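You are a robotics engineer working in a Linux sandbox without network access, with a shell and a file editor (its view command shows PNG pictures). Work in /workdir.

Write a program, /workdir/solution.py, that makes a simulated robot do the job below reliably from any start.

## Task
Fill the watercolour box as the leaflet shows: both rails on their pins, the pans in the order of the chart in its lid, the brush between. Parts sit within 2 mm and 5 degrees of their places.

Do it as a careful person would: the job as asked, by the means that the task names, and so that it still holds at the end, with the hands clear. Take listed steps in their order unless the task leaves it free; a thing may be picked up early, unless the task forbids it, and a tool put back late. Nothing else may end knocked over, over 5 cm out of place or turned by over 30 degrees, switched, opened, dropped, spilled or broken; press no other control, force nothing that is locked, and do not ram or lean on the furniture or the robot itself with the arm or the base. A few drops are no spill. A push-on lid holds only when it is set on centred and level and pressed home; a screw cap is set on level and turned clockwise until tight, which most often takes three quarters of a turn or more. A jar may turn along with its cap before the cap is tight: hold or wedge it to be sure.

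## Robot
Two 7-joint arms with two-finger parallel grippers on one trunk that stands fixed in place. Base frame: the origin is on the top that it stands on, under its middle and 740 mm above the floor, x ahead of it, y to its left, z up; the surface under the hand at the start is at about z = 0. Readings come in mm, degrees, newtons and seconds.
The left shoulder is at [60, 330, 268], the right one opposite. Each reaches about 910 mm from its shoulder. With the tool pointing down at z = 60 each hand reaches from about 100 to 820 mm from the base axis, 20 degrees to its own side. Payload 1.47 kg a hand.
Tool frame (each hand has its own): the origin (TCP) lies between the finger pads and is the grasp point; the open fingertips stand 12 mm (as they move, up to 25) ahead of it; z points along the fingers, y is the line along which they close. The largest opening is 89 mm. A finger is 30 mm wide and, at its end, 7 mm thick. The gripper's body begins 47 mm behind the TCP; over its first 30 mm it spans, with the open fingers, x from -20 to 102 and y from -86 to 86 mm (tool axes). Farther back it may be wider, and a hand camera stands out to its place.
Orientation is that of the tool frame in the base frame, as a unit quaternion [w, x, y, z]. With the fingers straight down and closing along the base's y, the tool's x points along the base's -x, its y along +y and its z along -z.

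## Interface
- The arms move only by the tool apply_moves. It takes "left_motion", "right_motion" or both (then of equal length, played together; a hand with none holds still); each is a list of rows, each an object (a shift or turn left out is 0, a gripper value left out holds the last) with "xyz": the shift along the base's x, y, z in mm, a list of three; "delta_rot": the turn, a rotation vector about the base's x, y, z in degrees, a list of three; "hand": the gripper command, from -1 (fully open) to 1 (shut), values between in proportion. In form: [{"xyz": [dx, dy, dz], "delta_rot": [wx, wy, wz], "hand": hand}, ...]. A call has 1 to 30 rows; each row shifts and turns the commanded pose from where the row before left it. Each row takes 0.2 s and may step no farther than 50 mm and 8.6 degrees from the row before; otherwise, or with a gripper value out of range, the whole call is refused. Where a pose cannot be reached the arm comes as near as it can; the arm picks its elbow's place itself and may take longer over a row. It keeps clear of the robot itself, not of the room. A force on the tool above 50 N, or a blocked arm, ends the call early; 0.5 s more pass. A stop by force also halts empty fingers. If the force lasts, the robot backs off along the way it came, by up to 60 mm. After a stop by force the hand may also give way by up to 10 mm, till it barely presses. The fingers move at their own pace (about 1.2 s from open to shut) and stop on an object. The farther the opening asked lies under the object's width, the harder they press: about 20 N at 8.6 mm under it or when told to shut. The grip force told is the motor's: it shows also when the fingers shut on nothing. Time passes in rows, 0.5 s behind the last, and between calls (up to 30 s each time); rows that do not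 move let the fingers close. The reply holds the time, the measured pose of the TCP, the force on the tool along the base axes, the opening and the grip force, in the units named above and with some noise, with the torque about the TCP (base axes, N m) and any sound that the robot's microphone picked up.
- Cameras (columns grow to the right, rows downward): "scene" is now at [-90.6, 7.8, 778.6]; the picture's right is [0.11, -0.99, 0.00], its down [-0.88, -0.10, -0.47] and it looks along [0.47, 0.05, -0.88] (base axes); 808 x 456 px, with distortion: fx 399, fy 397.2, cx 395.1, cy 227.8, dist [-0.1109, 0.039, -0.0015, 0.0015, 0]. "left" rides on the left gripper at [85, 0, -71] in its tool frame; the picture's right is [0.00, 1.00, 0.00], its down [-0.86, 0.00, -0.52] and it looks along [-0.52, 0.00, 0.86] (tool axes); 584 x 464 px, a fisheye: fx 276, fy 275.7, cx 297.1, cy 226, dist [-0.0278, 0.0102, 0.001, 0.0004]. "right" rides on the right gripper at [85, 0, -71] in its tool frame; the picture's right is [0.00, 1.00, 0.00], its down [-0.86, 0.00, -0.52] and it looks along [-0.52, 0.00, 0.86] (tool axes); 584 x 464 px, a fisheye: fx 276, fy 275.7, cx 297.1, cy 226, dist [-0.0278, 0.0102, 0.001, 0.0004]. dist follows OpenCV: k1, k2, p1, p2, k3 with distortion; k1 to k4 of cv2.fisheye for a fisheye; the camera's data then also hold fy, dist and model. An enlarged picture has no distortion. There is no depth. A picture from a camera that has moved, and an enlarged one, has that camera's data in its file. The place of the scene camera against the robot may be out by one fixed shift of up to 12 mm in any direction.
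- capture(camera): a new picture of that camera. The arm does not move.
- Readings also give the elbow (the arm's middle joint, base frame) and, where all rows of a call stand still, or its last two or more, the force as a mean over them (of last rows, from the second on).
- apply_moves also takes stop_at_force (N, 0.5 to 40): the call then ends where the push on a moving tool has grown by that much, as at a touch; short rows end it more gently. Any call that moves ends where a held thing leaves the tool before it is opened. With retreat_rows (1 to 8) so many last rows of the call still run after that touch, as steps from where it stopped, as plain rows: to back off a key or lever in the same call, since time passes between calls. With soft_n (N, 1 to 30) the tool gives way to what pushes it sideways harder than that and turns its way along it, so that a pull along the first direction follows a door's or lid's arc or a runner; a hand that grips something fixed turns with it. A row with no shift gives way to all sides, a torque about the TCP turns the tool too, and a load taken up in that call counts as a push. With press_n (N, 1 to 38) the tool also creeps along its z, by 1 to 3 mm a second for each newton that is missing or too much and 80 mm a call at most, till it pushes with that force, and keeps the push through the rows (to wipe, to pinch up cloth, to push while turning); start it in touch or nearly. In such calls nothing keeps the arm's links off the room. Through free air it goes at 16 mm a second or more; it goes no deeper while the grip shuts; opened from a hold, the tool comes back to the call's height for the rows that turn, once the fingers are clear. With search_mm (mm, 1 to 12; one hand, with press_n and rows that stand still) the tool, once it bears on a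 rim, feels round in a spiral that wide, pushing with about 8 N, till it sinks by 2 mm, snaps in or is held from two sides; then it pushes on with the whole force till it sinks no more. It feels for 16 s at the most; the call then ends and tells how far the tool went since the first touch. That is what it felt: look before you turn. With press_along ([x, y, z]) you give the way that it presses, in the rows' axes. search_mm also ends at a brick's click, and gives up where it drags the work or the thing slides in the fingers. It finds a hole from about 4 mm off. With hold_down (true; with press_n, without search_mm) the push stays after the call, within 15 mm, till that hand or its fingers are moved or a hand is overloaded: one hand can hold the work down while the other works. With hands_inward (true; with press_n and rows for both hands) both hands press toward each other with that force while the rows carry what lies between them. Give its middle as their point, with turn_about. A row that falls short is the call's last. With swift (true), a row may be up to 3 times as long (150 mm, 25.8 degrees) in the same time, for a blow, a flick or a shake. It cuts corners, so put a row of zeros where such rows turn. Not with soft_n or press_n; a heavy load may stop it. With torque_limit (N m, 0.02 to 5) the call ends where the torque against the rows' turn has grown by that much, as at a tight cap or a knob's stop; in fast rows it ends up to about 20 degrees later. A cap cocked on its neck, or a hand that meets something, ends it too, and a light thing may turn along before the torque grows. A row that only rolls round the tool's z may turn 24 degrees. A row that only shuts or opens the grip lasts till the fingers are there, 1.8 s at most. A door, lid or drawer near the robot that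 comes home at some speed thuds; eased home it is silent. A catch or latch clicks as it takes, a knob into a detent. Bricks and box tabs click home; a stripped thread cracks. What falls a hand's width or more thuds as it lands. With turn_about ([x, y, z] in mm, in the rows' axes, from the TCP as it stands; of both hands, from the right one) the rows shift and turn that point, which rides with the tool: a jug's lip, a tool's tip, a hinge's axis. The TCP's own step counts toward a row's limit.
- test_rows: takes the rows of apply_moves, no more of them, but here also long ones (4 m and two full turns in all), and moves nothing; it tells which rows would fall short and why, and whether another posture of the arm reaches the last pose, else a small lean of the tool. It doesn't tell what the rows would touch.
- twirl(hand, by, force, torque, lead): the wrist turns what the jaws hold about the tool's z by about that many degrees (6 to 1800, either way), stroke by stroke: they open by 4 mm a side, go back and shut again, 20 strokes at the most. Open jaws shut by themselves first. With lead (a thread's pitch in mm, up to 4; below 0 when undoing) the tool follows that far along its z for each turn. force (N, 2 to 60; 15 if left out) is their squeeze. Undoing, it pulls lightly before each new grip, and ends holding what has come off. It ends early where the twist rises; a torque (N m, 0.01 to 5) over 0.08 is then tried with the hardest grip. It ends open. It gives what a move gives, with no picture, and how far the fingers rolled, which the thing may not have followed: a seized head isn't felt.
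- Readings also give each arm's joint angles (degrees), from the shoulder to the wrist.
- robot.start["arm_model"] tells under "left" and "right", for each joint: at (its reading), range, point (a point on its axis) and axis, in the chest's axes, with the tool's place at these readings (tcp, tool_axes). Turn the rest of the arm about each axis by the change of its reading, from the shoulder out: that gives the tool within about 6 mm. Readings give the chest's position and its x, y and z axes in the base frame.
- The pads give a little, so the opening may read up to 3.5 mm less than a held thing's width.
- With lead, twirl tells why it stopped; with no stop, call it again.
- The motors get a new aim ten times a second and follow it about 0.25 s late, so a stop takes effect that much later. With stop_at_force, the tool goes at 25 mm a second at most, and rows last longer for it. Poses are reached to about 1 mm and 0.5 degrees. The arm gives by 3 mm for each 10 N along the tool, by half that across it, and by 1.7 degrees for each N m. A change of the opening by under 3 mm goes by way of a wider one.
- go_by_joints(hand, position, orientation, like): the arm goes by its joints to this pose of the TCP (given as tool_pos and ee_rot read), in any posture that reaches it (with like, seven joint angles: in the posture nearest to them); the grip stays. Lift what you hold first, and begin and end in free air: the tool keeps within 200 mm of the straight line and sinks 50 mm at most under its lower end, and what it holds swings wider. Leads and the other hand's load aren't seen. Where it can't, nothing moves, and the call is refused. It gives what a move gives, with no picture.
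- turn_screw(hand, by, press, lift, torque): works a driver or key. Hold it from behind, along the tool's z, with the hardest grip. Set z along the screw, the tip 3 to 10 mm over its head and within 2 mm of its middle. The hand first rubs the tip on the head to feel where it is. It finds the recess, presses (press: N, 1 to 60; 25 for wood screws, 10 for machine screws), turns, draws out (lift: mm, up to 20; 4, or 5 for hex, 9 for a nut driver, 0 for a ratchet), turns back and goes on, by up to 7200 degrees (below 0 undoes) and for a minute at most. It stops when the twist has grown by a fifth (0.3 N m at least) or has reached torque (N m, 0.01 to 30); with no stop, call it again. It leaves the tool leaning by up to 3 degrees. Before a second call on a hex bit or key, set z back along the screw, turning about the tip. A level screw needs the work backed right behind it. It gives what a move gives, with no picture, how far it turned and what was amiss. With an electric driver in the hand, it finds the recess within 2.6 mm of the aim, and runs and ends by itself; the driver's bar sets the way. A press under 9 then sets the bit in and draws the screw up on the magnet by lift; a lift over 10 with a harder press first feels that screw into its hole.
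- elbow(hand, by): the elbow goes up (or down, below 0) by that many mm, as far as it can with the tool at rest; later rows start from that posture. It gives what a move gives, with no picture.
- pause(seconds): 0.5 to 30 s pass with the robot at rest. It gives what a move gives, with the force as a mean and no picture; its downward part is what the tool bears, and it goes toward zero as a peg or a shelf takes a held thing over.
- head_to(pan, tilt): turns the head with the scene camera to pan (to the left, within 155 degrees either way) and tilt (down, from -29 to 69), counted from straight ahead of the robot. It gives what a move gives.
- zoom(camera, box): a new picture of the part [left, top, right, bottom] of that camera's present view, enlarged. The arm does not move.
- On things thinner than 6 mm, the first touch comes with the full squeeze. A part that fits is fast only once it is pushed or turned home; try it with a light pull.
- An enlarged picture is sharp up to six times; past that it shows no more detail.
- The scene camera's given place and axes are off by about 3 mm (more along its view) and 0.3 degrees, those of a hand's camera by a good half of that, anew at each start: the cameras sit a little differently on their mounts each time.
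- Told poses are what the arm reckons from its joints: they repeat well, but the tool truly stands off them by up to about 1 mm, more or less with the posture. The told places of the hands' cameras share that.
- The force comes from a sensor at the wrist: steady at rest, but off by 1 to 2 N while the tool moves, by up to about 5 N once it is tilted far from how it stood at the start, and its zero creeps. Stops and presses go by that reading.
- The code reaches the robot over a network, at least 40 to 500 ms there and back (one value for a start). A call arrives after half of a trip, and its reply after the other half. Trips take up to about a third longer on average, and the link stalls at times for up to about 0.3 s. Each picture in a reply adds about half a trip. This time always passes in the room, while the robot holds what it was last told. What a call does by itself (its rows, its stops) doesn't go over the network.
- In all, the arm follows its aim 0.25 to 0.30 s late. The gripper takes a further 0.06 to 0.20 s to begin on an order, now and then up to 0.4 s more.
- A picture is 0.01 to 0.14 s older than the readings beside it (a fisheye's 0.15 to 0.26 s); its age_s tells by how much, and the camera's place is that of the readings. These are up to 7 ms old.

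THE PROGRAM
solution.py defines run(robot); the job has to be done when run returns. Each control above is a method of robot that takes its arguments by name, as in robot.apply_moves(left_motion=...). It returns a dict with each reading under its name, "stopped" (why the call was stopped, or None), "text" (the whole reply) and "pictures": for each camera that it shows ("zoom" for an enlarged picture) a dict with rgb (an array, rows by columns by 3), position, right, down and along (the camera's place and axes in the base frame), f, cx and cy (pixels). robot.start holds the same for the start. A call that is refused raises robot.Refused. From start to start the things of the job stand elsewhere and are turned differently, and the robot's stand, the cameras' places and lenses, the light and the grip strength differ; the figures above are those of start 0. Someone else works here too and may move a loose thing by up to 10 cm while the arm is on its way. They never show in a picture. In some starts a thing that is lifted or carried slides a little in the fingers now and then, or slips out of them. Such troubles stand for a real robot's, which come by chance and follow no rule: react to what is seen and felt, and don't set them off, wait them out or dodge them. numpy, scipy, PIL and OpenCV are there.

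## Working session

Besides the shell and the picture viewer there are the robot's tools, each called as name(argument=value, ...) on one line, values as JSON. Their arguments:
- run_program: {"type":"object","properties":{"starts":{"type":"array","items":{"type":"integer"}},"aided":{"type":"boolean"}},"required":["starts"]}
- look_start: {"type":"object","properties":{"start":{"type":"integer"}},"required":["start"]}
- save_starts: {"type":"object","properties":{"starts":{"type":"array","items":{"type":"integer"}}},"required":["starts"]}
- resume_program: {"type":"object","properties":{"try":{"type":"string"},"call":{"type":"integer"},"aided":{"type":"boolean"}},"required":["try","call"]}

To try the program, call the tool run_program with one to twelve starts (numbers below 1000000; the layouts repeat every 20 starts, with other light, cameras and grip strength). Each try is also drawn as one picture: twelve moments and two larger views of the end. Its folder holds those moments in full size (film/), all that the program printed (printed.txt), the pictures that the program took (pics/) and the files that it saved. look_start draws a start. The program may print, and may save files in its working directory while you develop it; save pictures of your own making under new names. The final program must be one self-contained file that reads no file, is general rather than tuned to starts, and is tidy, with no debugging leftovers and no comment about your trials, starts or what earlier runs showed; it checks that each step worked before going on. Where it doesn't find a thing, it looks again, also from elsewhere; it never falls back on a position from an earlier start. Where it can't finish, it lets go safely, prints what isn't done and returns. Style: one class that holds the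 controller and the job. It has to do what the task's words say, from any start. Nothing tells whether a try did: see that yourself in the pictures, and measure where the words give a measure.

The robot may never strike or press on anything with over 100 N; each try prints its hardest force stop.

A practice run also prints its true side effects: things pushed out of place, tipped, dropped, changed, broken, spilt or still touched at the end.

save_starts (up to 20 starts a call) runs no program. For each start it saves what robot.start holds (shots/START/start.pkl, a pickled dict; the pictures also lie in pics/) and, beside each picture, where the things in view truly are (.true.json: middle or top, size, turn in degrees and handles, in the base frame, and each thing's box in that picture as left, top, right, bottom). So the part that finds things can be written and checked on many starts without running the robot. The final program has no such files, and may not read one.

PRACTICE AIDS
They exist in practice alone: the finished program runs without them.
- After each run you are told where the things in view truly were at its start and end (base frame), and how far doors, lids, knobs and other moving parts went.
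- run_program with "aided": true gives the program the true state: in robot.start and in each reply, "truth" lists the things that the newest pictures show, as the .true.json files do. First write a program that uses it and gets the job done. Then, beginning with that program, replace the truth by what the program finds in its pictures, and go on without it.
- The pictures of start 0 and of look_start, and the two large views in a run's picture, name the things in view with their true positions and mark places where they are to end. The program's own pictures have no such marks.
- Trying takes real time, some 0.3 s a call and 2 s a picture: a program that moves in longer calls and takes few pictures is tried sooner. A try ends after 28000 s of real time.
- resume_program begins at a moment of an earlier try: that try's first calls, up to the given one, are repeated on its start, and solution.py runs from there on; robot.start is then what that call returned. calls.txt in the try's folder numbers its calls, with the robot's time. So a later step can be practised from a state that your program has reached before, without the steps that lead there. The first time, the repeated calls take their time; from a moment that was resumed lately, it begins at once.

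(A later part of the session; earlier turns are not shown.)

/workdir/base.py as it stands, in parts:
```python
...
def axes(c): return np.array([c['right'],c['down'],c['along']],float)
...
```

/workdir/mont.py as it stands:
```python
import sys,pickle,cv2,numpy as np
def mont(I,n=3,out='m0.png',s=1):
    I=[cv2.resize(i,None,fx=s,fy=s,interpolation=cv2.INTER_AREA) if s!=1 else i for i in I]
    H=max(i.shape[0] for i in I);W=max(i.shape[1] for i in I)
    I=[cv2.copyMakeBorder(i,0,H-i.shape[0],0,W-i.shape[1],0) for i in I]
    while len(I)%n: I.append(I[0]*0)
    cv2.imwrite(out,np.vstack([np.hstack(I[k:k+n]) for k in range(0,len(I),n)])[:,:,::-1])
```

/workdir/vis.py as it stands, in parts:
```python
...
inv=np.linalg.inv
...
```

View /workdir/m0.png

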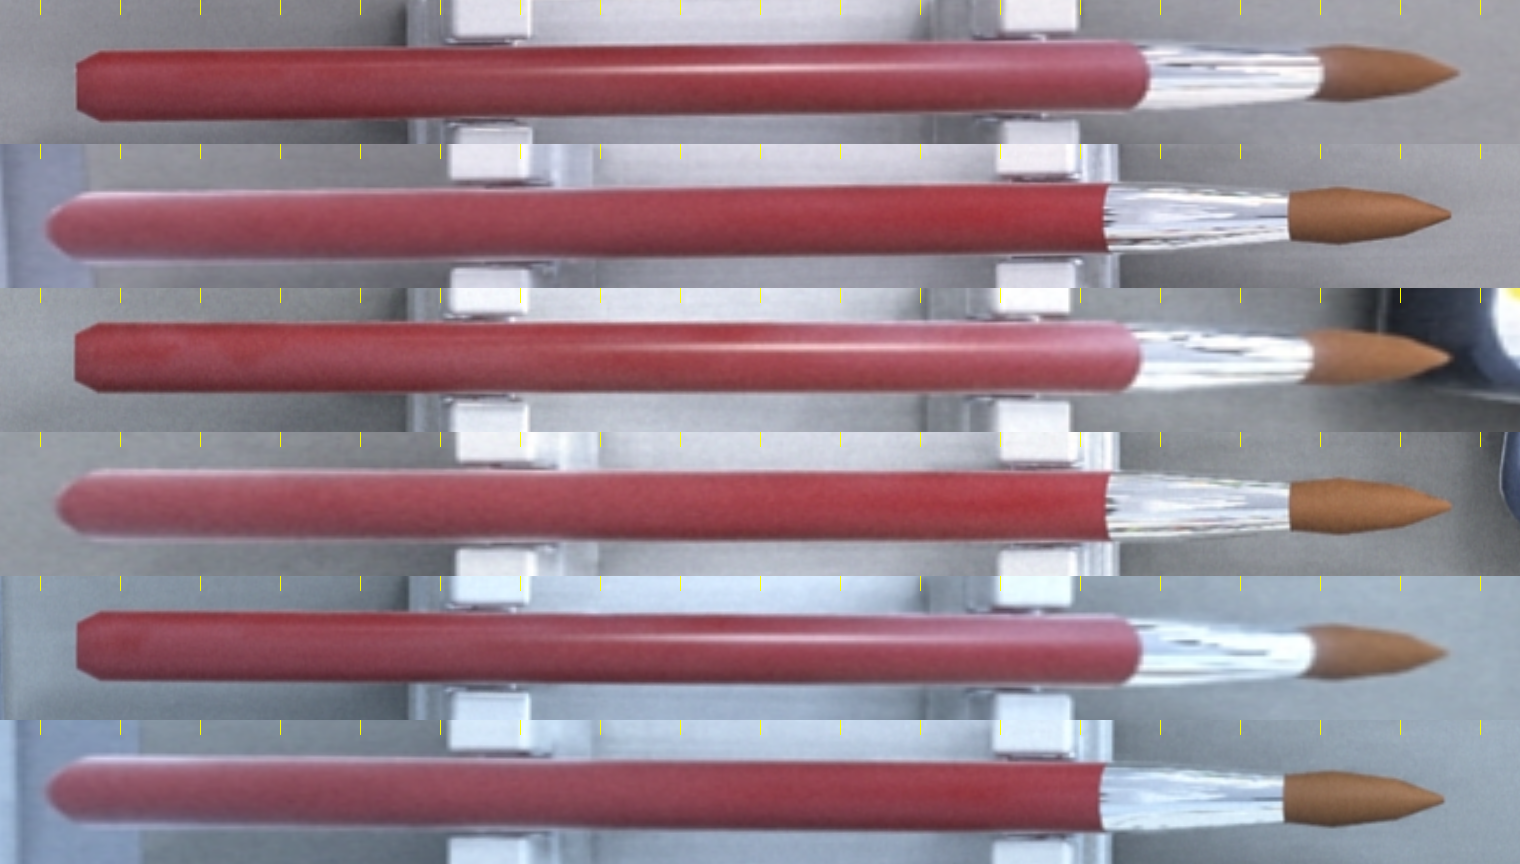

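```bash
mkdir -p /workdir/src && cd /workdir/src && cat > a_head.py <<'E'
"""Fills the watercolour box: two rails, twelve pans in the order of the chart, then the brush.

Lengths are in mm, angles in degrees. A part's frame lies in the middle of its underside. The
box's x runs along the rails, its y toward the lid. A hand's stance is (x, y, z, yaw, lean): it
points down, turned by yaw about the vertical and leant about the line along which it closes.
"""
import itertools
from types import SimpleNamespace

import cv2
import numpy as np
from numpy.linalg import inv, norm
from scipy.ndimage import gaussian_filter1d, maximum_filter
from scipy.optimize import linear_sum_assignment
from scipy.spatial.transform import Rotation

EX, EY, EZ = np.eye(3)
NONE = np.zeros(3)


def pose(xyz=NONE, yaw=0.0, pitch=0.0):
    T = np.eye(4)
    T[:3, :3] = Rotation.from_euler("ZY", [yaw, pitch], degrees=True).as_matrix()
    T[:3, 3] = xyz
    return T


def twist(v):
    """The pose of a shift and a rotation vector."""
    T = pose(v[:3])
    T[:3, :3] = Rotation.from_rotvec(v[3:], degrees=True).as_matrix()
    return T


def between(A, B):
    """The shift and the rotation vector that lead from pose A to pose B, in A's axes."""
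    T = inv(A) @ B
    return np.r_[T[:3, 3], Rotation.from_matrix(T[:3, :3]).as_rotvec(degrees=True)]


def apply(T, points):
    return np.asarray(points, float) @ T[:3, :3].T + T[:3, 3]


def unit(v):
    return v / (norm(v, axis=-1, keepdims=True) + 1e-12)


def yaw_of(T):
    return np.degrees(np.arctan2(-T[0, 1], T[1, 1]))


def wrap(angle, period=360):
    return (angle + period / 2) % period - period / 2


def corners(T, low, high):
    return apply(T, list(itertools.product(*zip(low, high))))


def edge(a, b, bright, step, face=NONE, radius=0.0):
    """Pieces of a straight edge: middle, half length, brighter side, side it shows from, radius."""
    a, b = np.array(a, float), np.array(b, float)
    n = max(1, round(norm(b - a) / step))
    return np.array([np.r_[a + (k + 0.5) / n * (b - a), (b - a) / (2 * n), bright, face, radius]
                     for k in range(n)])


def rectangle(x, y, z, a, b, outside, step):
    """The edges of a level rectangle; outside is 1 where it is brighter outside, else -1."""
    return np.vstack([piece for s in (-1, 1) for piece in (
        edge((x + s * a, y - b + 2, z), (x + s * a, y + b - 2, z), s * outside * EX, step),
        edge((x - a + 2, y + s * b, z), (x + a - 2, y + s * b, z), s * outside * EY, step))])


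ROWS = (30.5, -30.5)
POCKETS = (np.arange(6) - 2.5) * 23.4
SWATCHES = [((k - 2.5) * 27.5, y, 4.0) for y in (174, 110) for k in range(6)]

# Each kind of part: its bounds, its edges, the height of those that are searched for, the
# picture channel that shows them, the search's grid (mm, degrees) and its turn of symmetry.
BOX = SimpleNamespace(
    low=(-95, -67, 0), high=(95, 205, 20), level=4.0, channel="white", grid=(2.0, 3), period=360,
    edges=np.vstack(
        [rectangle(*at, 11.75, 16.75, 1, 12) for at in SWATCHES]
        + [edge(s * half * out - span * along + 4 * EZ, s * half * out + span * along + 4 * EZ,
                -s * out, 7, face=unit(-5 * s * out + EZ))
           for s in (-1, 1) for out, along, half, span in ((EX, EY, 89, 54), (EY, EX, 61, 82))]
        + [edge(s * half * out - span * along + 18.5 * EZ, s * half * out + span * along + 18.5 * EZ,
                -s * out, 7, face=unit(5 * s * out - EZ), radius=1.5)
           for s in (-1, 1) for out, along, half, span in ((EX, EY, 93.5, 49), (EY, EX, 65.5, 77))]))
RAIL = SimpleNamespace(
    low=(-86, -19.5, 0), high=(86, 19.5, 8), level=8.0, channel="white", grid=(1.5, 3), period=180,
    edges=np.vstack(
        [rectangle(x, 0, 8, 10.65, 16.65, 1, 5) for x in POCKETS]
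        + [edge((-70, s * 19.5, 8), (70, s * 19.5, 8), -s * EY, 4) for s in (-1, 1)]
        + [edge((s * 86, -17, 3), (s * 86, 17, 3), -s * EX, 3) for s in (-1, 1)]))
PAN = SimpleNamespace(
    low=(-10, -16, 0), high=(10, 16, 13), level=13.0, channel="white", grid=(1.0, 6), period=180,
    edges=rectangle(0, 0, 13, 9, 15, 1, 2.5))
BRUSH = SimpleNamespace(
    low=(-86, -4.5, 0), high=(86, 4.5, 9), level=4.5, channel="red", grid=(1.5, 2), period=360,
    edges=np.vstack(
        [edge((-80, 0, 4.5), (40, 0, 4.5), s * EY, 8, radius=-4.5) for s in (-1, 1)]
        + [edge((x, -1.5, z), (x, 1.5, z), side * EX, 0.6)
           for x, z, side in ((-86, 6.8, 1), (44, 8.9, -1), (66.5, 7.4, 1))]))
E
cat > c_vision.py <<'E'
    # ---------------------------------------------------------------- measuring in pictures

    @staticmethod
    def view_of(picture, place):
        """A picture without distortion, with its camera's pose and the channels for edges."""
        rgb = picture["rgb"].astype(np.float32)
        smooth = cv2.GaussianBlur(rgb, (0, 0), 0.6)
        return SimpleNamespace(
            T=place, f=picture["f"], centre=np.array([picture["cx"], picture["cy"]]), rgb=rgb,
            white=smooth.min(2), red=smooth[..., 0] - smooth[..., 1:].max(2), blocks=[])

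    @staticmethod
    def sample(view, channel, points):
        """A channel's values at points of the room, and whether they lie in the picture."""
        image = getattr(view, channel)
        q = apply(inv(view.T), points.reshape(len(points), -1, 3))
        u = (q[..., :2] / np.maximum(q[..., 2:], 1e-3) * view.f + view.centre).astype(np.float32)
        inside = ((u > 1) & (u < np.array(image.shape[1::-1]) - 2)).all(-1)
        values = cv2.remap(image, u[..., 0], u[..., 1], cv2.INTER_LINEAR, borderMode=cv2.BORDER_REPLICATE)
        shape = points.shape[:-1]
        return values.reshape(shape + image.shape[2:]), inside.reshape(shape)

    @staticmethod
    def hidden(view, points):
        """Which points lie behind one of the view's blocks."""
        behind = np.zeros(len(points), bool)
        for T, low, high in view.blocks:
            eye = apply(inv(T), view.T[:3, 3])
            rays = apply(inv(T), points) - eye + 1e-9
            a, b = (np.array(low) - eye) / rays, (np.array(high) - eye) / rays
            near, far = np.minimum(a, b).max(1), np.maximum(a, b).min(1)
            behind |= (near < far) & (near < 1) & (far > 0)
        return behind

    def search(self, view, kind, plane, span, turn, count):
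        """The best matches of a kind's edges within span and turn of a pose, in its plane."""
        cell, step = kind.grid
        pieces = kind.edges[np.abs(kind.edges[:, 2] - kind.level) < 6]
        spots = np.vstack([pieces[:, :3] + pieces[:, 6:9] * pieces[:, 12:] + s * pieces[:, 3:6]
                           for s in (-0.67, 0, 0.67)])
        sides = np.tile(pieces[:, 6:9], (3, 1))
        size = int(norm(spots[:, :2], axis=1).max() / cell) + 2
        nx, ny = (np.array(span) / cell).astype(int)
        x, y = np.meshgrid(np.arange(-nx - size, nx + size + 1), np.arange(-ny - size, ny + size + 1))
        grid = apply(plane, np.stack([x * cell, y * cell, np.full(x.shape, kind.level)], -1))
        image, inside = self.sample(view, kind.channel, grid)
        slope = np.dstack(np.gradient(cv2.GaussianBlur(image, (0, 0), 0.7))[::-1])
        slope *= inside[..., None] / (norm(slope, axis=2, keepdims=True) + 8)
        yaws = np.arange(-turn, turn + 0.1, step)
        scores = []
        for yaw in yaws:
            at = np.round(apply(pose(yaw=yaw), spots)[:, :2] / cell).astype(int) + size
            stencil = np.zeros((2 * size + 1, 2 * size + 1, 2), np.float32)
            np.add.at(stencil, (at[:, 1], at[:, 0]), apply(pose(yaw=yaw), sides)[:, :2] / len(at))
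            scores.append(cv2.matchTemplate(slope, stencil, cv2.TM_CCORR))
        best, which = np.max(scores, 0), np.argmax(scores, 0)
        j, i = np.nonzero(best == maximum_filter(best, 9))
        return [plane @ pose(((i[k] - nx) * cell, (j[k] - ny) * cell, 0), yaws[which[j[k], i[k]]])
                for k in np.argsort(-best[j, i])[:count]]

    def measure(self, view, kind, T, reach):
        """For each visible piece of edge, where the picture has it, as an offset across it."""
        eye, turn = view.T[:3, 3], T[:3, :3].T
        points, half = apply(T, kind.edges[:, :3]), kind.edges[:, 3:6] @ turn
        rays = unit(points - eye)
        normals = unit(np.cross(half, rays))
        side = np.sum(normals * (kind.edges[:, 6:9] @ turn), 1)
        normals *= np.sign(side)[:, None]
        points += normals * kind.edges[:, 12:]
        pixel = np.median(norm(points - eye, axis=1)) / view.f
        reach, blur = max(reach, 1.5 * pixel), max(0.12, 0.6 * pixel)
        step = max(blur / 2, reach / 25)
        across = np.arange(-int((reach + 3 * blur) / step) - 2, int((reach + 3 * blur) / step) + 3) * step
        values, inside = self.sample(view, kind.channel, points[:, None, None]
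                                     + np.linspace(-0.85, 0.85, 7)[:, None, None] * half[:, None, None]
                                     + across[:, None] * normals[:, None, None])
        faces = kind.edges[:, 9:12] @ turn
        visible = (((np.sum(-rays * faces, 1) > 0.06) | ~faces.any(1)) & (np.abs(side) > 0.1)
                   & inside.all((1, 2)) & ~self.hidden(view, points - half) & ~self.hidden(view, points + half))
        slope = gaussian_filter1d(values.mean(1), max(blur / step, 0.8), order=1, mode="nearest")
        slope *= 2.5 * np.hypot(blur, pixel) / step
        middle = slope[:, 1:-1]
        peaks = (middle >= slope[:, :-2]) & (middle > slope[:, 2:]) & (np.abs(across[1:-1]) <= reach)
        i = np.where(peaks, middle * (1 - 0.5 * (across[1:-1] / reach) ** 2), -1e9).argmax(1) + 1
        a, b, c = (slope[np.arange(len(i)), i + k] for k in (-1, 0, 1))
        strength = np.where(peaks.any(1) & (b > 5), b, 0)
        offset = np.where(strength > 0, across[i] + step / 2 * (a - c) / np.minimum(a - 2 * b + c, -1e-9), 0)
        return np.c_[points, normals, offset, strength, np.full(len(i), pixel)][visible]

    def fit(self, views, kind, guess, spread, reach):
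        """The pose near a guess that lays a kind's edges on those of the pictures.

        spread tells how far each shift and turn may stray. share is the part of the visible
        edges that was met, count their number, contrast their usual step in brightness.
        """
        T, prior = guess, np.diag(1 / np.array(spread, float) ** 2)
        for reach in np.geomspace(reach, 0.4, 4):
            rows = np.vstack([self.measure(view, kind, T, reach) for view in views])
            if len(rows) < 8:
                return SimpleNamespace(T=guess, share=0.0, count=0, contrast=0.0)
            points, normals = apply(inv(T), rows[:, :3]), rows[:, 3:6] @ T[:3, :3]
            offset, strength, pixel = rows[:, 6:].T
            J = np.hstack([normals, np.radians(np.cross(points, normals))])
            noise = np.hypot(0.12, 0.5 * pixel)
            change, strayed = np.zeros(6), between(guess, T)
            for scale in np.geomspace(max(reach, 2 * noise.mean()), max(reach / 4, noise.mean()), 6):
                weight = np.minimum(strength / 15, 1) / noise ** 2 / (1 + ((offset - J @ change) / scale) ** 2) ** 2
                change = np.linalg.solve(J.T @ (J * weight[:, None]) + prior,
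                                         J.T @ (weight * offset) - prior @ strayed)
            T = T @ twist(change)
        met = (strength > 0) & (np.abs(offset - J @ change) < 2 * noise)
        return SimpleNamespace(T=T, share=met.mean(), count=int(met.sum()),
                               contrast=np.percentile(strength * met, 25))

    def colour(self, view, T):
        """The colour of a patch at a pose, as logarithms against the table's grey."""
        x, y = np.meshgrid(np.linspace(-5, 5, 7), np.linspace(-10, 10, 11))
        patch, _ = self.sample(view, "rgb", apply(T, np.stack([x, y, 0 * x], -1)))
        return np.log((np.median(patch, (0, 1)) + 12) / (np.median(view.rgb[::4, ::4], (0, 1)) + 12))

E
cd /workdir && cat > t_survey.py <<'E'
import pickle,time,sys
exec(open('src/a_head.py').read()+'\nclass V:\n'+open('src/c_vision.py').read())
np.set_printoptions(precision=2,suppress=True,linewidth=170)
s=V()
def place(p):
    T=pose(p['position']); T[:3,:3]=Rotation.from_matrix(np.array([p['right'],p['down'],p['along']]).T).as_matrix(); return T
for n in (7,18,4,12):
    O=pickle.load(open(f'runs/013_start{n}/out.pkl','rb')); p=O['scene'][0]; v=s.view_of(p,place(p))
    tr=O['truth']; mid=pose((315,35,0)); span=(280,380)
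    def near(T):
        t=min(tr,key=lambda t:np.hypot(*(T[:2,3]-t['centre'][:2]))); return t['name'][:6],T[:2,3]-t['centre'][:2],round(wrap(yaw_of(T)-t['yaw'],180),1),round(T[2,3],1)
    t0=time.time()
    F=[s.fit([v],BOX,T,(5,5,10,.3,.3,3),4) for T in s.search(v,BOX,mid,span,180,3)]
    for f in F[:2]: print(n,'box',near(f.T),round(f.share,2),f.count,round(f.contrast),time.time()-t0)
    B=F[0].T; v.T[:3,3]+=np.r_[tr[0]['centre'][:2],0]-B[:3,3]; B=pose(np.r_[tr[0]['centre'][:2],0],yaw_of(B))
    for kind,nm,cnt,z in ((RAIL,'rail',4,0),(BRUSH,'brush',3,12),(PAN,'pan',60,0)):
        t0=time.time()
        F=[s.fit([v],kind,T,(3,3,.3,.3,.3,4),2) for T in s.search(v,kind,mid@pose((0,0,z)),span,kind.period/2,cnt)]
        if kind is PAN:
            C=np.array([s.colour(v,B@pose(a)) for a in SWATCHES])
            F=[f for f in F if norm(apply(B,SWATCHES)[:,:2]-f.T[:2,3],axis=1).min()>15]; F.sort(key=lambda f:-f.contrast); F=F[:15]
        for f in F:
            if kind is PAN:
                c=s.colour(v,f.T@pose((0,0,13))); d=c-C; dd=np.sqrt(((d-d.mean(1,keepdims=True)*.6)**2).sum(1)); k=np.argsort(dd)
                if n in(7,) or f.contrast<30 or dd[k[1]]<.3: print('   ',near(f.T),round(f.share,2),round(f.contrast),k[:2],dd[k[:2]])
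            else: print('  ',nm,near(f.T),round(f.share,2),f.count,round(f.contrast))
        print('  t',round(time.time()-t0,1))
E
python3 t_survey.py | sed 's/np.float64//g; s/array//g'
```

```text
7 box ('waterc', ([-0.66, 12.35]), (-0.3), (-0.7)) 0.87 149 102 1.5343542098999023
7 box ('waterc', ([ -3.89, -15.  ]), (-0.3), (-0.2)) 0.6 102 0 1.534656047821045
   rail ('pan ra', ([ 2.09, -1.24]), (-0.3), (0.0)) 0.97 194 53
   rail ('pan ra', ([-0.68, -0.03]), (-0.6), (-0.1)) 1.0 200 69
   rail ('pan ra', ([  1.95, -24.66]), (-0.3), (0.0)) 0.82 163 29
   rail ('pan ra', ([ 2.22, 22.3 ]), (-0.3), (0.0)) 0.8 160 21
  t 0.9
   brush ('travel', ([ 1.7, -1.3]), (0.2), (12.0)) 0.98 44 52
   brush ('travel', ([ 1.16, 41.19]), (-0.3), (12.0)) 0.78 35 52
   brush ('travel', ([  2.46, -43.4 ]), (-1.1), (12.0)) 0.58 26 0
  t 2.8
    ('pan ra', ([-1.39, 55.31]), (-1.9), (0.0)) 0.88 51 [10  8] [0.13 0.34]
    ('pan ra', ([-1.59,  7.56]), (0.7), (0.0)) 0.91 46 [10  8] [0.14 0.34]
    ('pan ra', ([84.58, 96.39]), (7.8), (0.0)) 0.81 43 [10  8] [0.19 0.33]
    ('pan ra', ([-1.25, 30.72]), (-0.7), (0.0)) 0.88 41 [10  8] [0.12 0.35]
    ('pan ra', ([ -1.68, -37.65]), (2.3), (0.0)) 0.84 37 [10  8] [0.18 0.34]
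    ('pan ra', ([84.77, 65.1 ]), (6.4), (-0.0)) 0.81 36 [10  8] [0.12 0.48]
    ('pan ra', ([91.41, 76.93]), (-76.1), (-0.0)) 0.94 35 [10  3] [0.34 0.35]
    ('pan ra', ([91.46, 83.75]), (-80.6), (-0.0)) 0.97 24 [9 8] [0.35 0.37]
    ('pan ra', ([78.32, 96.74]), (7.8), (-0.0)) 0.75 24 [10  8] [0.12 0.42]
    ('pan ra', ([ 119.81, -191.97]), (71.6), (0.0)) 0.88 24 [10  8] [0.18 0.43]
    ('pan ra', ([-10.76, -32.45]), (-1.2), (0.0)) 0.78 23 [10  8] [0.18 0.35]
    ('travel', ([  71.56, -219.22]), (70.4), (-0.0)) 0.94 22 [10  8] [0.29 0.48]
    ('pan ra', ([ -1.52, -15.83]), (0.7), (0.0)) 0.75 21 [10  8] [0.18 0.34]
    ('travel', ([ 20.56, -54.65]), (87.9), (0.0)) 0.78 8 [10 11] [0.26 0.47]
    ('green ', ([ 3.78, -1.76]), (0.2), (0.0)) 0.5 0 [ 7 10] [0.12 0.66]
  t 1.5
18 box ('waterc', ([-3.48,  2.29]), (-0.1), (4.2)) 0.98 168 104 1.6639759540557861
18 box ('waterc', ([-3.62, 29.57]), (-0.1), (4.6)) 0.71 121 0 1.664240837097168
   rail ('pan ra', ([ 0.62, -0.84]), (-0.3), (-0.0)) 0.94 189 46
   rail ('pan ra', ([-0.34,  0.13]), (-0.1), (-0.1)) 1.0 200 57
   rail ('pan ra', ([  0.52, -24.34]), (-0.1), (0.0)) 0.84 167 39
   rail ('pan ra', ([ 0.64, 22.5 ]), (-0.1), (0.0)) 0.83 166 33
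  t 1.0
   brush ('travel', ([ 0.73, -0.88]), (0.2), (12.0)) 0.93 42 46
   brush ('travel', ([-2.51, 41.94]), (0.1), (12.0)) 0.69 31 0
   brush ('travel', ([  3.  , -37.82]), (-1.6), (12.0)) 0.58 26 0
  t 2.7
    ('travel', ([  78.17, -166.56]), (74.2), (0.0)) 0.94 29 [10  3] [0.35 0.45]
    ('pan ra', ([ -6.04, -33.7 ]), (5.6), (0.0)) 0.78 26 [10  8] [0.18 0.35]
    ('pan ra', ([117.26, 100.57]), (-89.1), (-0.0)) 0.91 25 [10  3] [0.22 0.41]
    ('travel', ([  60.96, -146.64]), (67.1), (0.0)) 0.88 23 [10  8] [0.19 0.44]
    ('pan ra', ([ -3.76, -15.27]), (-0.4), (-0.0)) 0.75 23 [10  8] [0.19 0.33]
    ('travel', ([  53.35, -169.26]), (67.4), (-0.0)) 0.81 21 [10  8] [0.15 0.45]
    ('pan ra', ([117.41, 107.78]), (-87.9), (-0.0)) 0.81 21 [10  3] [0.36 0.37]
    ('orange', ([ 0.29, 67.78]), (-73.4), (-0.0)) 0.75 5 [11 10] [0.31 0.41]
    ('blue p', ([ 0.36, -0.37]), (-0.0), (-0.0)) 0.5 0 [5 4] [0.19 0.78]
    ('black ', ([-1.63,  0.59]), (-0.1), (-0.0)) 0.5 0 [11 10] [0.08 0.63]
    ('green ', ([-0.54, -0.73]), (-4.3), (-0.0)) 0.72 0 [ 7 10] [0.11 0.65]
    ('red pa', ([-0.3 , -0.06]), (5.1), (-0.0)) 0.69 0 [2 9] [0.18 0.49]
    ('teal p', ([-0.65,  1.34]), (-0.5), (-0.0)) 0.5 0 [6 5] [0.32 0.71]
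  t 1.4
4 box ('waterc', ([-0.7 , -2.13]), (-0.0), (10.4)) 0.82 141 54 1.698193073272705
4 box ('waterc', ([ 10.71, -27.57]), (0.0), (8.2)) 0.57 97 0 1.698441743850708
   rail ('pan ra', ([ 1.15, -0.82]), (-0.1), (0.0)) 1.0 200 79
   rail ('pan ra', ([-0.34, -1.42]), (0.0), (-0.0)) 1.0 199 81
   rail ('pan ra', ([ 1.25, 22.56]), (-0.2), (0.0)) 0.82 164 54
   rail ('pan ra', ([ 5.7 , 21.02]), (-0.1), (0.0)) 0.83 166 45
  t 0.9
   brush ('travel', ([ 1.43, -0.11]), (-0.3), (12.0)) 1.0 45 56
   brush ('travel', ([ 1.65, 42.31]), (-0.2), (12.0)) 0.87 39 57
   brush ('travel', ([  1.91, -37.37]), (0.6), (12.0)) 0.53 24 0
  t 2.8
  t 1.4
12 box ('waterc', ([4.4 , 0.98]), (0.6), (12.8)) 0.96 165 114 1.6080529689788818
12 box ('waterc', ([  9.86, -25.94]), (0.5), (6.9)) 0.7 119 0 1.608309030532837
   rail ('pan ra', ([-1.11,  0.84]), (0.4), (0.1)) 0.97 194 70
   rail ('pan ra', ([1.01, 0.93]), (0.0), (0.0)) 0.99 198 72
   rail ('pan ra', ([ -0.98, -22.64]), (0.3), (0.0)) 0.82 165 38
   rail ('pan ra', ([-1.21, 24.36]), (0.3), (0.0)) 0.79 158 31
  t 0.9
   brush ('travel', ([-0.87,  1.43]), (-1.0), (12.0)) 0.89 40 51
   brush ('travel', ([ 2.64, 44.18]), (-0.8), (12.0)) 0.67 30 0
   brush ('travel', ([ 4.84, 69.94]), (-0.3), (12.0)) 0.47 21 0
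  t 2.7
    ('travel', ([  74.29, -163.37]), (74.5), (0.0)) 0.84 26 [10  8] [0.21 0.47]
    ('pan ra', ([137.55,  87.78]), (-86.7), (-0.0)) 0.88 24 [10  3] [0.28 0.36]
    ('travel', ([  66.14, -186.04]), (74.9), (-0.0)) 0.78 19 [10  8] [0.16 0.45]
    ('green ', ([-20.23, -74.3 ]), (-81.5), (-0.0)) 0.81 12 [11 10] [0.21 0.55]
    ('waterc', ([60.43, 47.11]), (-89.9), (-0.0)) 0.81 11 [11 10] [0.26 0.53]
    ('waterc', ([60.14, 40.53]), (86.0), (-0.0)) 0.78 8 [11 10] [0.24 0.54]
    ('waterc', ([ 67.58, -45.41]), (-88.9), (-0.0)) 0.78 7 [11 10] [0.27 0.49]
    ('waterc', ([ 68.32, -56.41]), (88.1), (-0.0)) 0.75 6 [11 10] [0.24 0.52]
    ('waterc', ([61.04, 30.87]), (86.2), (-0.0)) 0.75 5 [11 10] [0.22 0.58]
  t 1.4
```

```bash
cd /workdir && cat > t2.py <<'E'
exec(open('t_survey.py').read().split('for n in')[0])
from mont import mont
I=[]
for n in (7,18,4,12):
    O=pickle.load(open(f'runs/013_start{n}/out.pkl','rb'))
    p=O['scene'][0]; v=s.view_of(p,place(p)); tr=O['truth']; mid=pose((315,35,0)); span=(280,380)
    B=s.fit([v],BOX,s.search(v,BOX,mid,span,180,1)[0],(5,5,10,.3,.3,3),4).T; v.T[:3,3]+=np.r_[tr[0]['centre'][:2],0]-B[:3,3]
    C=s.search(v,PAN,mid,span,90,150); res=[]
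    for t in tr[3:15]:
        d=[np.hypot(*(T[:2,3]-t['centre'][:2])) for T in C]; k=int(np.argmin(d)); T=C[k]
        r=s.measure(v,PAN,T,2); res.append((k,round(r[:,6].mean(),1),int(np.percentile(r[:,7],25))))
        X,Y=np.meshgrid(np.arange(-18,18,.3),np.arange(-24,24,.3)); im,_=s.sample(v,'rgb',apply(T,np.stack([X,Y,0*X+13],-1))); I.append(im.astype(np.uint8))
    print(n,r[0,8],res)
mont(I,12,'m0.png')
E
python3 t2.py | sed 's/np.float64//g; s/array//g'
```

```text
7 1.3967939059707186 [(16, (-1.3), 105), (21, (-1.2), 118), (14, (-1.0), 132), (81, (-0.9), 58), (10, (-1.0), 121), (12, (-0.8), 141), (13, (-1.0), 120), (9, (-0.9), 105), (16, (-1.3), 105), (27, (-1.0), 130), (115, (-0.8), 52), (11, (-1.0), 140)]
18 1.3179122305285345 [(23, (-1.2), 103), (17, (-1.0), 110), (12, (-0.9), 128), (85, (-0.9), 55), (14, (-1.0), 121), (4, (-0.8), 135), (13, (-0.9), 118), (11, (-0.9), 107), (11, (-0.9), 107), (15, (-1.0), 116), (72, (-0.0), 5), (8, (-0.9), 136)]
4 1.2060264944960422 [(4, (-0.7), 115), (8, (-0.7), 139), (6, (-0.6), 166), (34, (-0.6), 81), (0, (-0.5), 172), (1, (-0.5), 181), (7, (-0.6), 139), (2, (-0.6), 159), (112, (0.0), 5), (10, (-0.6), 173), (19, (-0.6), 92), (3, (-0.6), 174)]
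12 1.313816507166948 [(9, (-0.9), 104), (13, (-0.9), 119), (1, (-0.8), 146), (69, (-0.8), 64), (11, (-0.8), 138), (7, (-0.7), 145), (2, (-0.8), 141), (4, (-0.8), 142), (4, (-0.8), 142), (10, (-0.8), 141), (83, (-0.7), 58), (0, (-0.8), 149)]
```

View /workdir/m0.png

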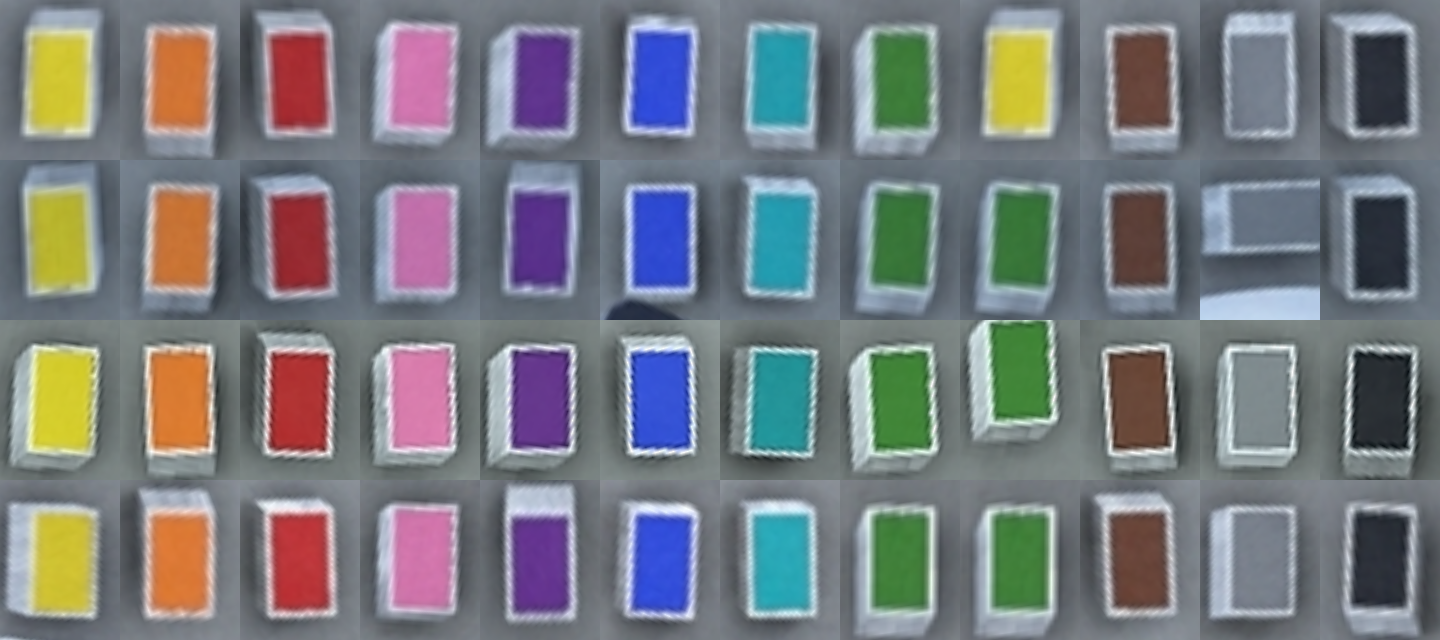

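```bash
cd /workdir && python3 - <<'E'
s=open('src/c_vision.py').read()
s=s.replace('''        rgb = picture["rgb"].astype(np.float32)
        smooth = cv2.GaussianBlur(rgb, (0, 0), 0.6)
        return SimpleNamespace(
            T=place, f=picture["f"], centre=np.array([picture["cx"], picture["cy"]]), rgb=rgb,
            white=smooth.min(2), red=smooth[..., 0] - smooth[..., 1:].max(2), blocks=[])
''','''        rgb = picture["rgb"].astype(np.float32)
        pixels = rgb[::4, ::4].reshape(-1, 3)
        pale = pixels[(np.ptp(pixels, axis=1) < 0.3 * pixels.max(1)) & (pixels.max(1) > 70)]
        grey = np.median(pale, 0) if len(pale) > 200 else np.full(3, 128, np.float32)
        smooth = cv2.GaussianBlur(rgb * grey.mean() / grey, (0, 0), 0.6)
        return SimpleNamespace(
            T=place, f=picture["f"], centre=np.array([picture["cx"], picture["cy"]]), blocks=[],
            rgb=rgb, grey=grey, white=smooth.min(2) - 0.5 * np.ptp(smooth, axis=2),
            red=smooth[..., 0] - smooth[..., 1:].max(2))
''')
s=s.replace('''    def sample(view, channel, points):
        """A channel's values at points of the room, and whether they lie in the picture."""
        image = getattr(view, channel)
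''','''    def sample(view, image, points):
        """The values of a view's image at points of the room, and whether they lie in it."""
''')
s=s.replace('''        spots = np.vstack([pieces[:, :3] + pieces[:, 6:9] * pieces[:, 12:] + s * pieces[:, 3:6]
                           for s in (-0.67, 0, 0.67)])
''','''        middles = pieces[:, :3] + pieces[:, 6:9] * (pieces[:, 12:] - kind.bleed * cell)
        spots = np.vstack([middles + s * pieces[:, 3:6] for s in (-0.67, 0, 0.67)])
''')
s=s.replace('''        image, inside = self.sample(view, kind.channel, grid)
''','''        pixel = norm(plane[:3, 3] - view.T[:3, 3]) / view.f
        soft = cv2.GaussianBlur(getattr(view, kind.channel), (0, 0), 0.4 * cell / pixel)
        image, inside = self.sample(view, soft, grid)
''')
s=s.replace('''        points += normals * kind.edges[:, 12:]
        pixel = np.median(norm(points - eye, axis=1)) / view.f
''','''        pixel = np.median(norm(points - eye, axis=1)) / view.f
        points += normals * (kind.edges[:, 12:] - kind.bleed * max(0, pixel - 0.25))
''')
s=s.replace("self.sample(view, kind.channel, points","self.sample(view, getattr(view, kind.channel), points")
s=s.replace('''self.sample(view, "rgb", apply''','''self.sample(view, view.rgb, apply''').replace("(np.median(view.rgb[::4, ::4], (0, 1)) + 12))","(view.grey + 12))")
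open('src/c_vision.py','w').write(s)
s=open('src/a_head.py').read()
s=s.replace("period=360,","period=360, bleed=0,").replace("(1.5, 3), period=180,","(1.5, 3), period=180, bleed=0,").replace("(1.0, 6), period=180,","(1.0, 6), period=180, bleed=0.75,")
open('src/a_head.py','w').write(s)
s=open('t_survey.py').read()
s=s.replace("(PAN,'pan',60,0)","(PAN,'pan',120,0)").replace("((RAIL,'rail',4,0),(BRUSH,'brush',3,12),","(").replace("F.sort(key=lambda f:-f.contrast); F=F[:15]","F.sort(key=lambda f:-f.contrast); F=F[:16]").replace("F[:2]","F[:1]").replace("(PAN,'pan',120,0))","(PAN,'pan',120,0),)").replace("f.contrast<30","f.contrast<80")
open('t_survey.py','w').write(s)
E
python3 t_survey.py | sed 's/np.float64//g; s/array//g'
```

```text
7 box ('waterc', ([-0.75, 12.33]), (-0.3), (-0.5)) 0.87 148 115 1.637990951538086
    ('blue p', ([ 2.83, -0.24]), (-0.6), (-0.0)) 1.0 213 [5 4] [0.17 0.81]
    ('teal p', ([1.56, 0.17]), (-0.5), (-0.0)) 1.0 179 [6 5] [0.29 0.72]
    ('red pa', ([1.05, 0.52]), (-0.5), (-0.0)) 1.0 175 [2 9] [0.18 0.49]
    ('orange', ([ 0.74, -0.  ]), (-0.4), (-0.0)) 1.0 172 [1 9] [0.22 0.51]
    ('yellow', ([ 3.11, -0.64]), (-0.4), (-0.0)) 1.0 160 [0 1] [0.31 0.38]
    ('purple', ([ 2.76, -0.61]), (-0.8), (-0.0)) 1.0 157 [4 3] [0.14 0.59]
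    ('black ', ([0.08, 0.83]), (0.4), (-0.0)) 1.0 149 [11 10] [0.08 0.64]
    ('brown ', ([ 1.95, -0.43]), (-0.4), (-0.0)) 1.0 144 [9 8] [0.12 0.58]
    ('green ', ([ 2.75, -0.79]), (0.5), (-0.0)) 1.0 137 [ 7 10] [0.11 0.66]
    ('pink p', ([ 3.53, -0.09]), (-0.6), (-0.0)) 1.0 96 [ 3 10] [0.05 0.43]
    ('beige ', ([ 2.95, -1.06]), (-0.4), (-0.0)) 1.0 70 [ 8 10] [0.05 0.36]
    ('grey p', ([ 3.11, -0.58]), (0.0), (-0.0)) 1.0 57 [10  8] [0.06 0.43]
    ('travel', ([  53.89, -101.99]), (72.5), (-0.0)) 0.81 39 [10  8] [0.06 0.4 ]
    ('pan ra', ([91.02, 83.76]), (-82.4), (0.0)) 0.97 26 [9 8] [0.36 0.36]
    ('pan ra', ([91.06, 76.31]), (-77.5), (0.0)) 0.84 18 [ 3 10] [0.33 0.33]
    ('travel', ([ 60.76, -79.7 ]), (71.4), (0.0)) 0.81 15 [10  8] [0.05 0.38]
  t 1.5
18 box ('waterc', ([-3.56,  2.27]), (-0.1), (4.4)) 0.98 167 124 1.5080211162567139
    ('grey p', ([ 1.7 , -0.11]), (-0.1), (-0.0)) 1.0 62 [10  8] [0.09 0.45]
    ('beige ', ([ 1.06, -0.11]), (0.5), (-0.0)) 1.0 61 [ 8 10] [0.05 0.37]
    ('travel', ([ 51.28, -32.37]), (70.2), (-0.0)) 0.78 30 [10  8] [0.1  0.41]
    ('pan ra', ([117.15, 114.23]), (-87.7), (0.0)) 0.94 30 [9 8] [0.33 0.37]
    ('travel', ([  76.69, -143.43]), (-19.5), (0.0)) 0.78 29 [10  9] [0.37 0.41]
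    ('pan ra', ([116.41, 100.12]), (87.8), (0.0)) 0.91 22 [10  3] [0.25 0.37]
  t 1.4
4 box ('waterc', ([-0.66, -2.11]), (-0.0), (10.5)) 0.82 141 88 1.4124562740325928
    ('travel', ([ 61.87, -89.42]), (72.6), (-0.0)) 0.88 66 [10  8] [0.08 0.38]
    ('travel', ([ 80.24, -93.18]), (71.9), (0.0)) 0.91 51 [10  8] [0.13 0.46]
    ('travel', ([ 69.25, -66.86]), (71.9), (0.0)) 0.84 39 [10  8] [0.07 0.39]
    ('pan ra', ([114.61,   6.95]), (-75.6), (0.0)) 0.91 38 [10  3] [0.22 0.41]
  t 1.5
12 box ('waterc', ([4.35, 0.98]), (0.6), (13.0)) 0.96 165 125 1.5429966449737549
    ('beige ', ([-1.84,  0.22]), (0.1), (-0.0)) 1.0 75 [ 8 10] [0.05 0.36]
    ('grey p', ([-1.22, -1.03]), (0.4), (-0.0)) 1.0 57 [10  8] [0.07 0.42]
    ('travel', ([ 65.98, -48.37]), (76.8), (-0.0)) 0.81 44 [10  8] [0.08 0.39]
    ('pan ra', ([137.09, 101.19]), (-87.9), (0.0)) 0.97 42 [ 9 10] [0.33 0.39]
    ('pan ra', ([116.85,  88.38]), (-86.4), (-0.0)) 0.84 36 [10  8] [0.18 0.45]
    ('pan ra', ([117.21, 109.22]), (-85.6), (0.0)) 0.81 34 [10  8] [0.13 0.36]
  t 1.5
```

```bash
cd /workdir && python3 - <<'E'
import cv2,glob,json
from mont import mont
F=sorted(glob.glob('runs/003_start0/pics/00[2-9]_zoom.png'))
mont([cv2.imread(f)[:,:,::-1] for f in F[:4]],2,'m0.png')
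E
```

```text
(no output)
```

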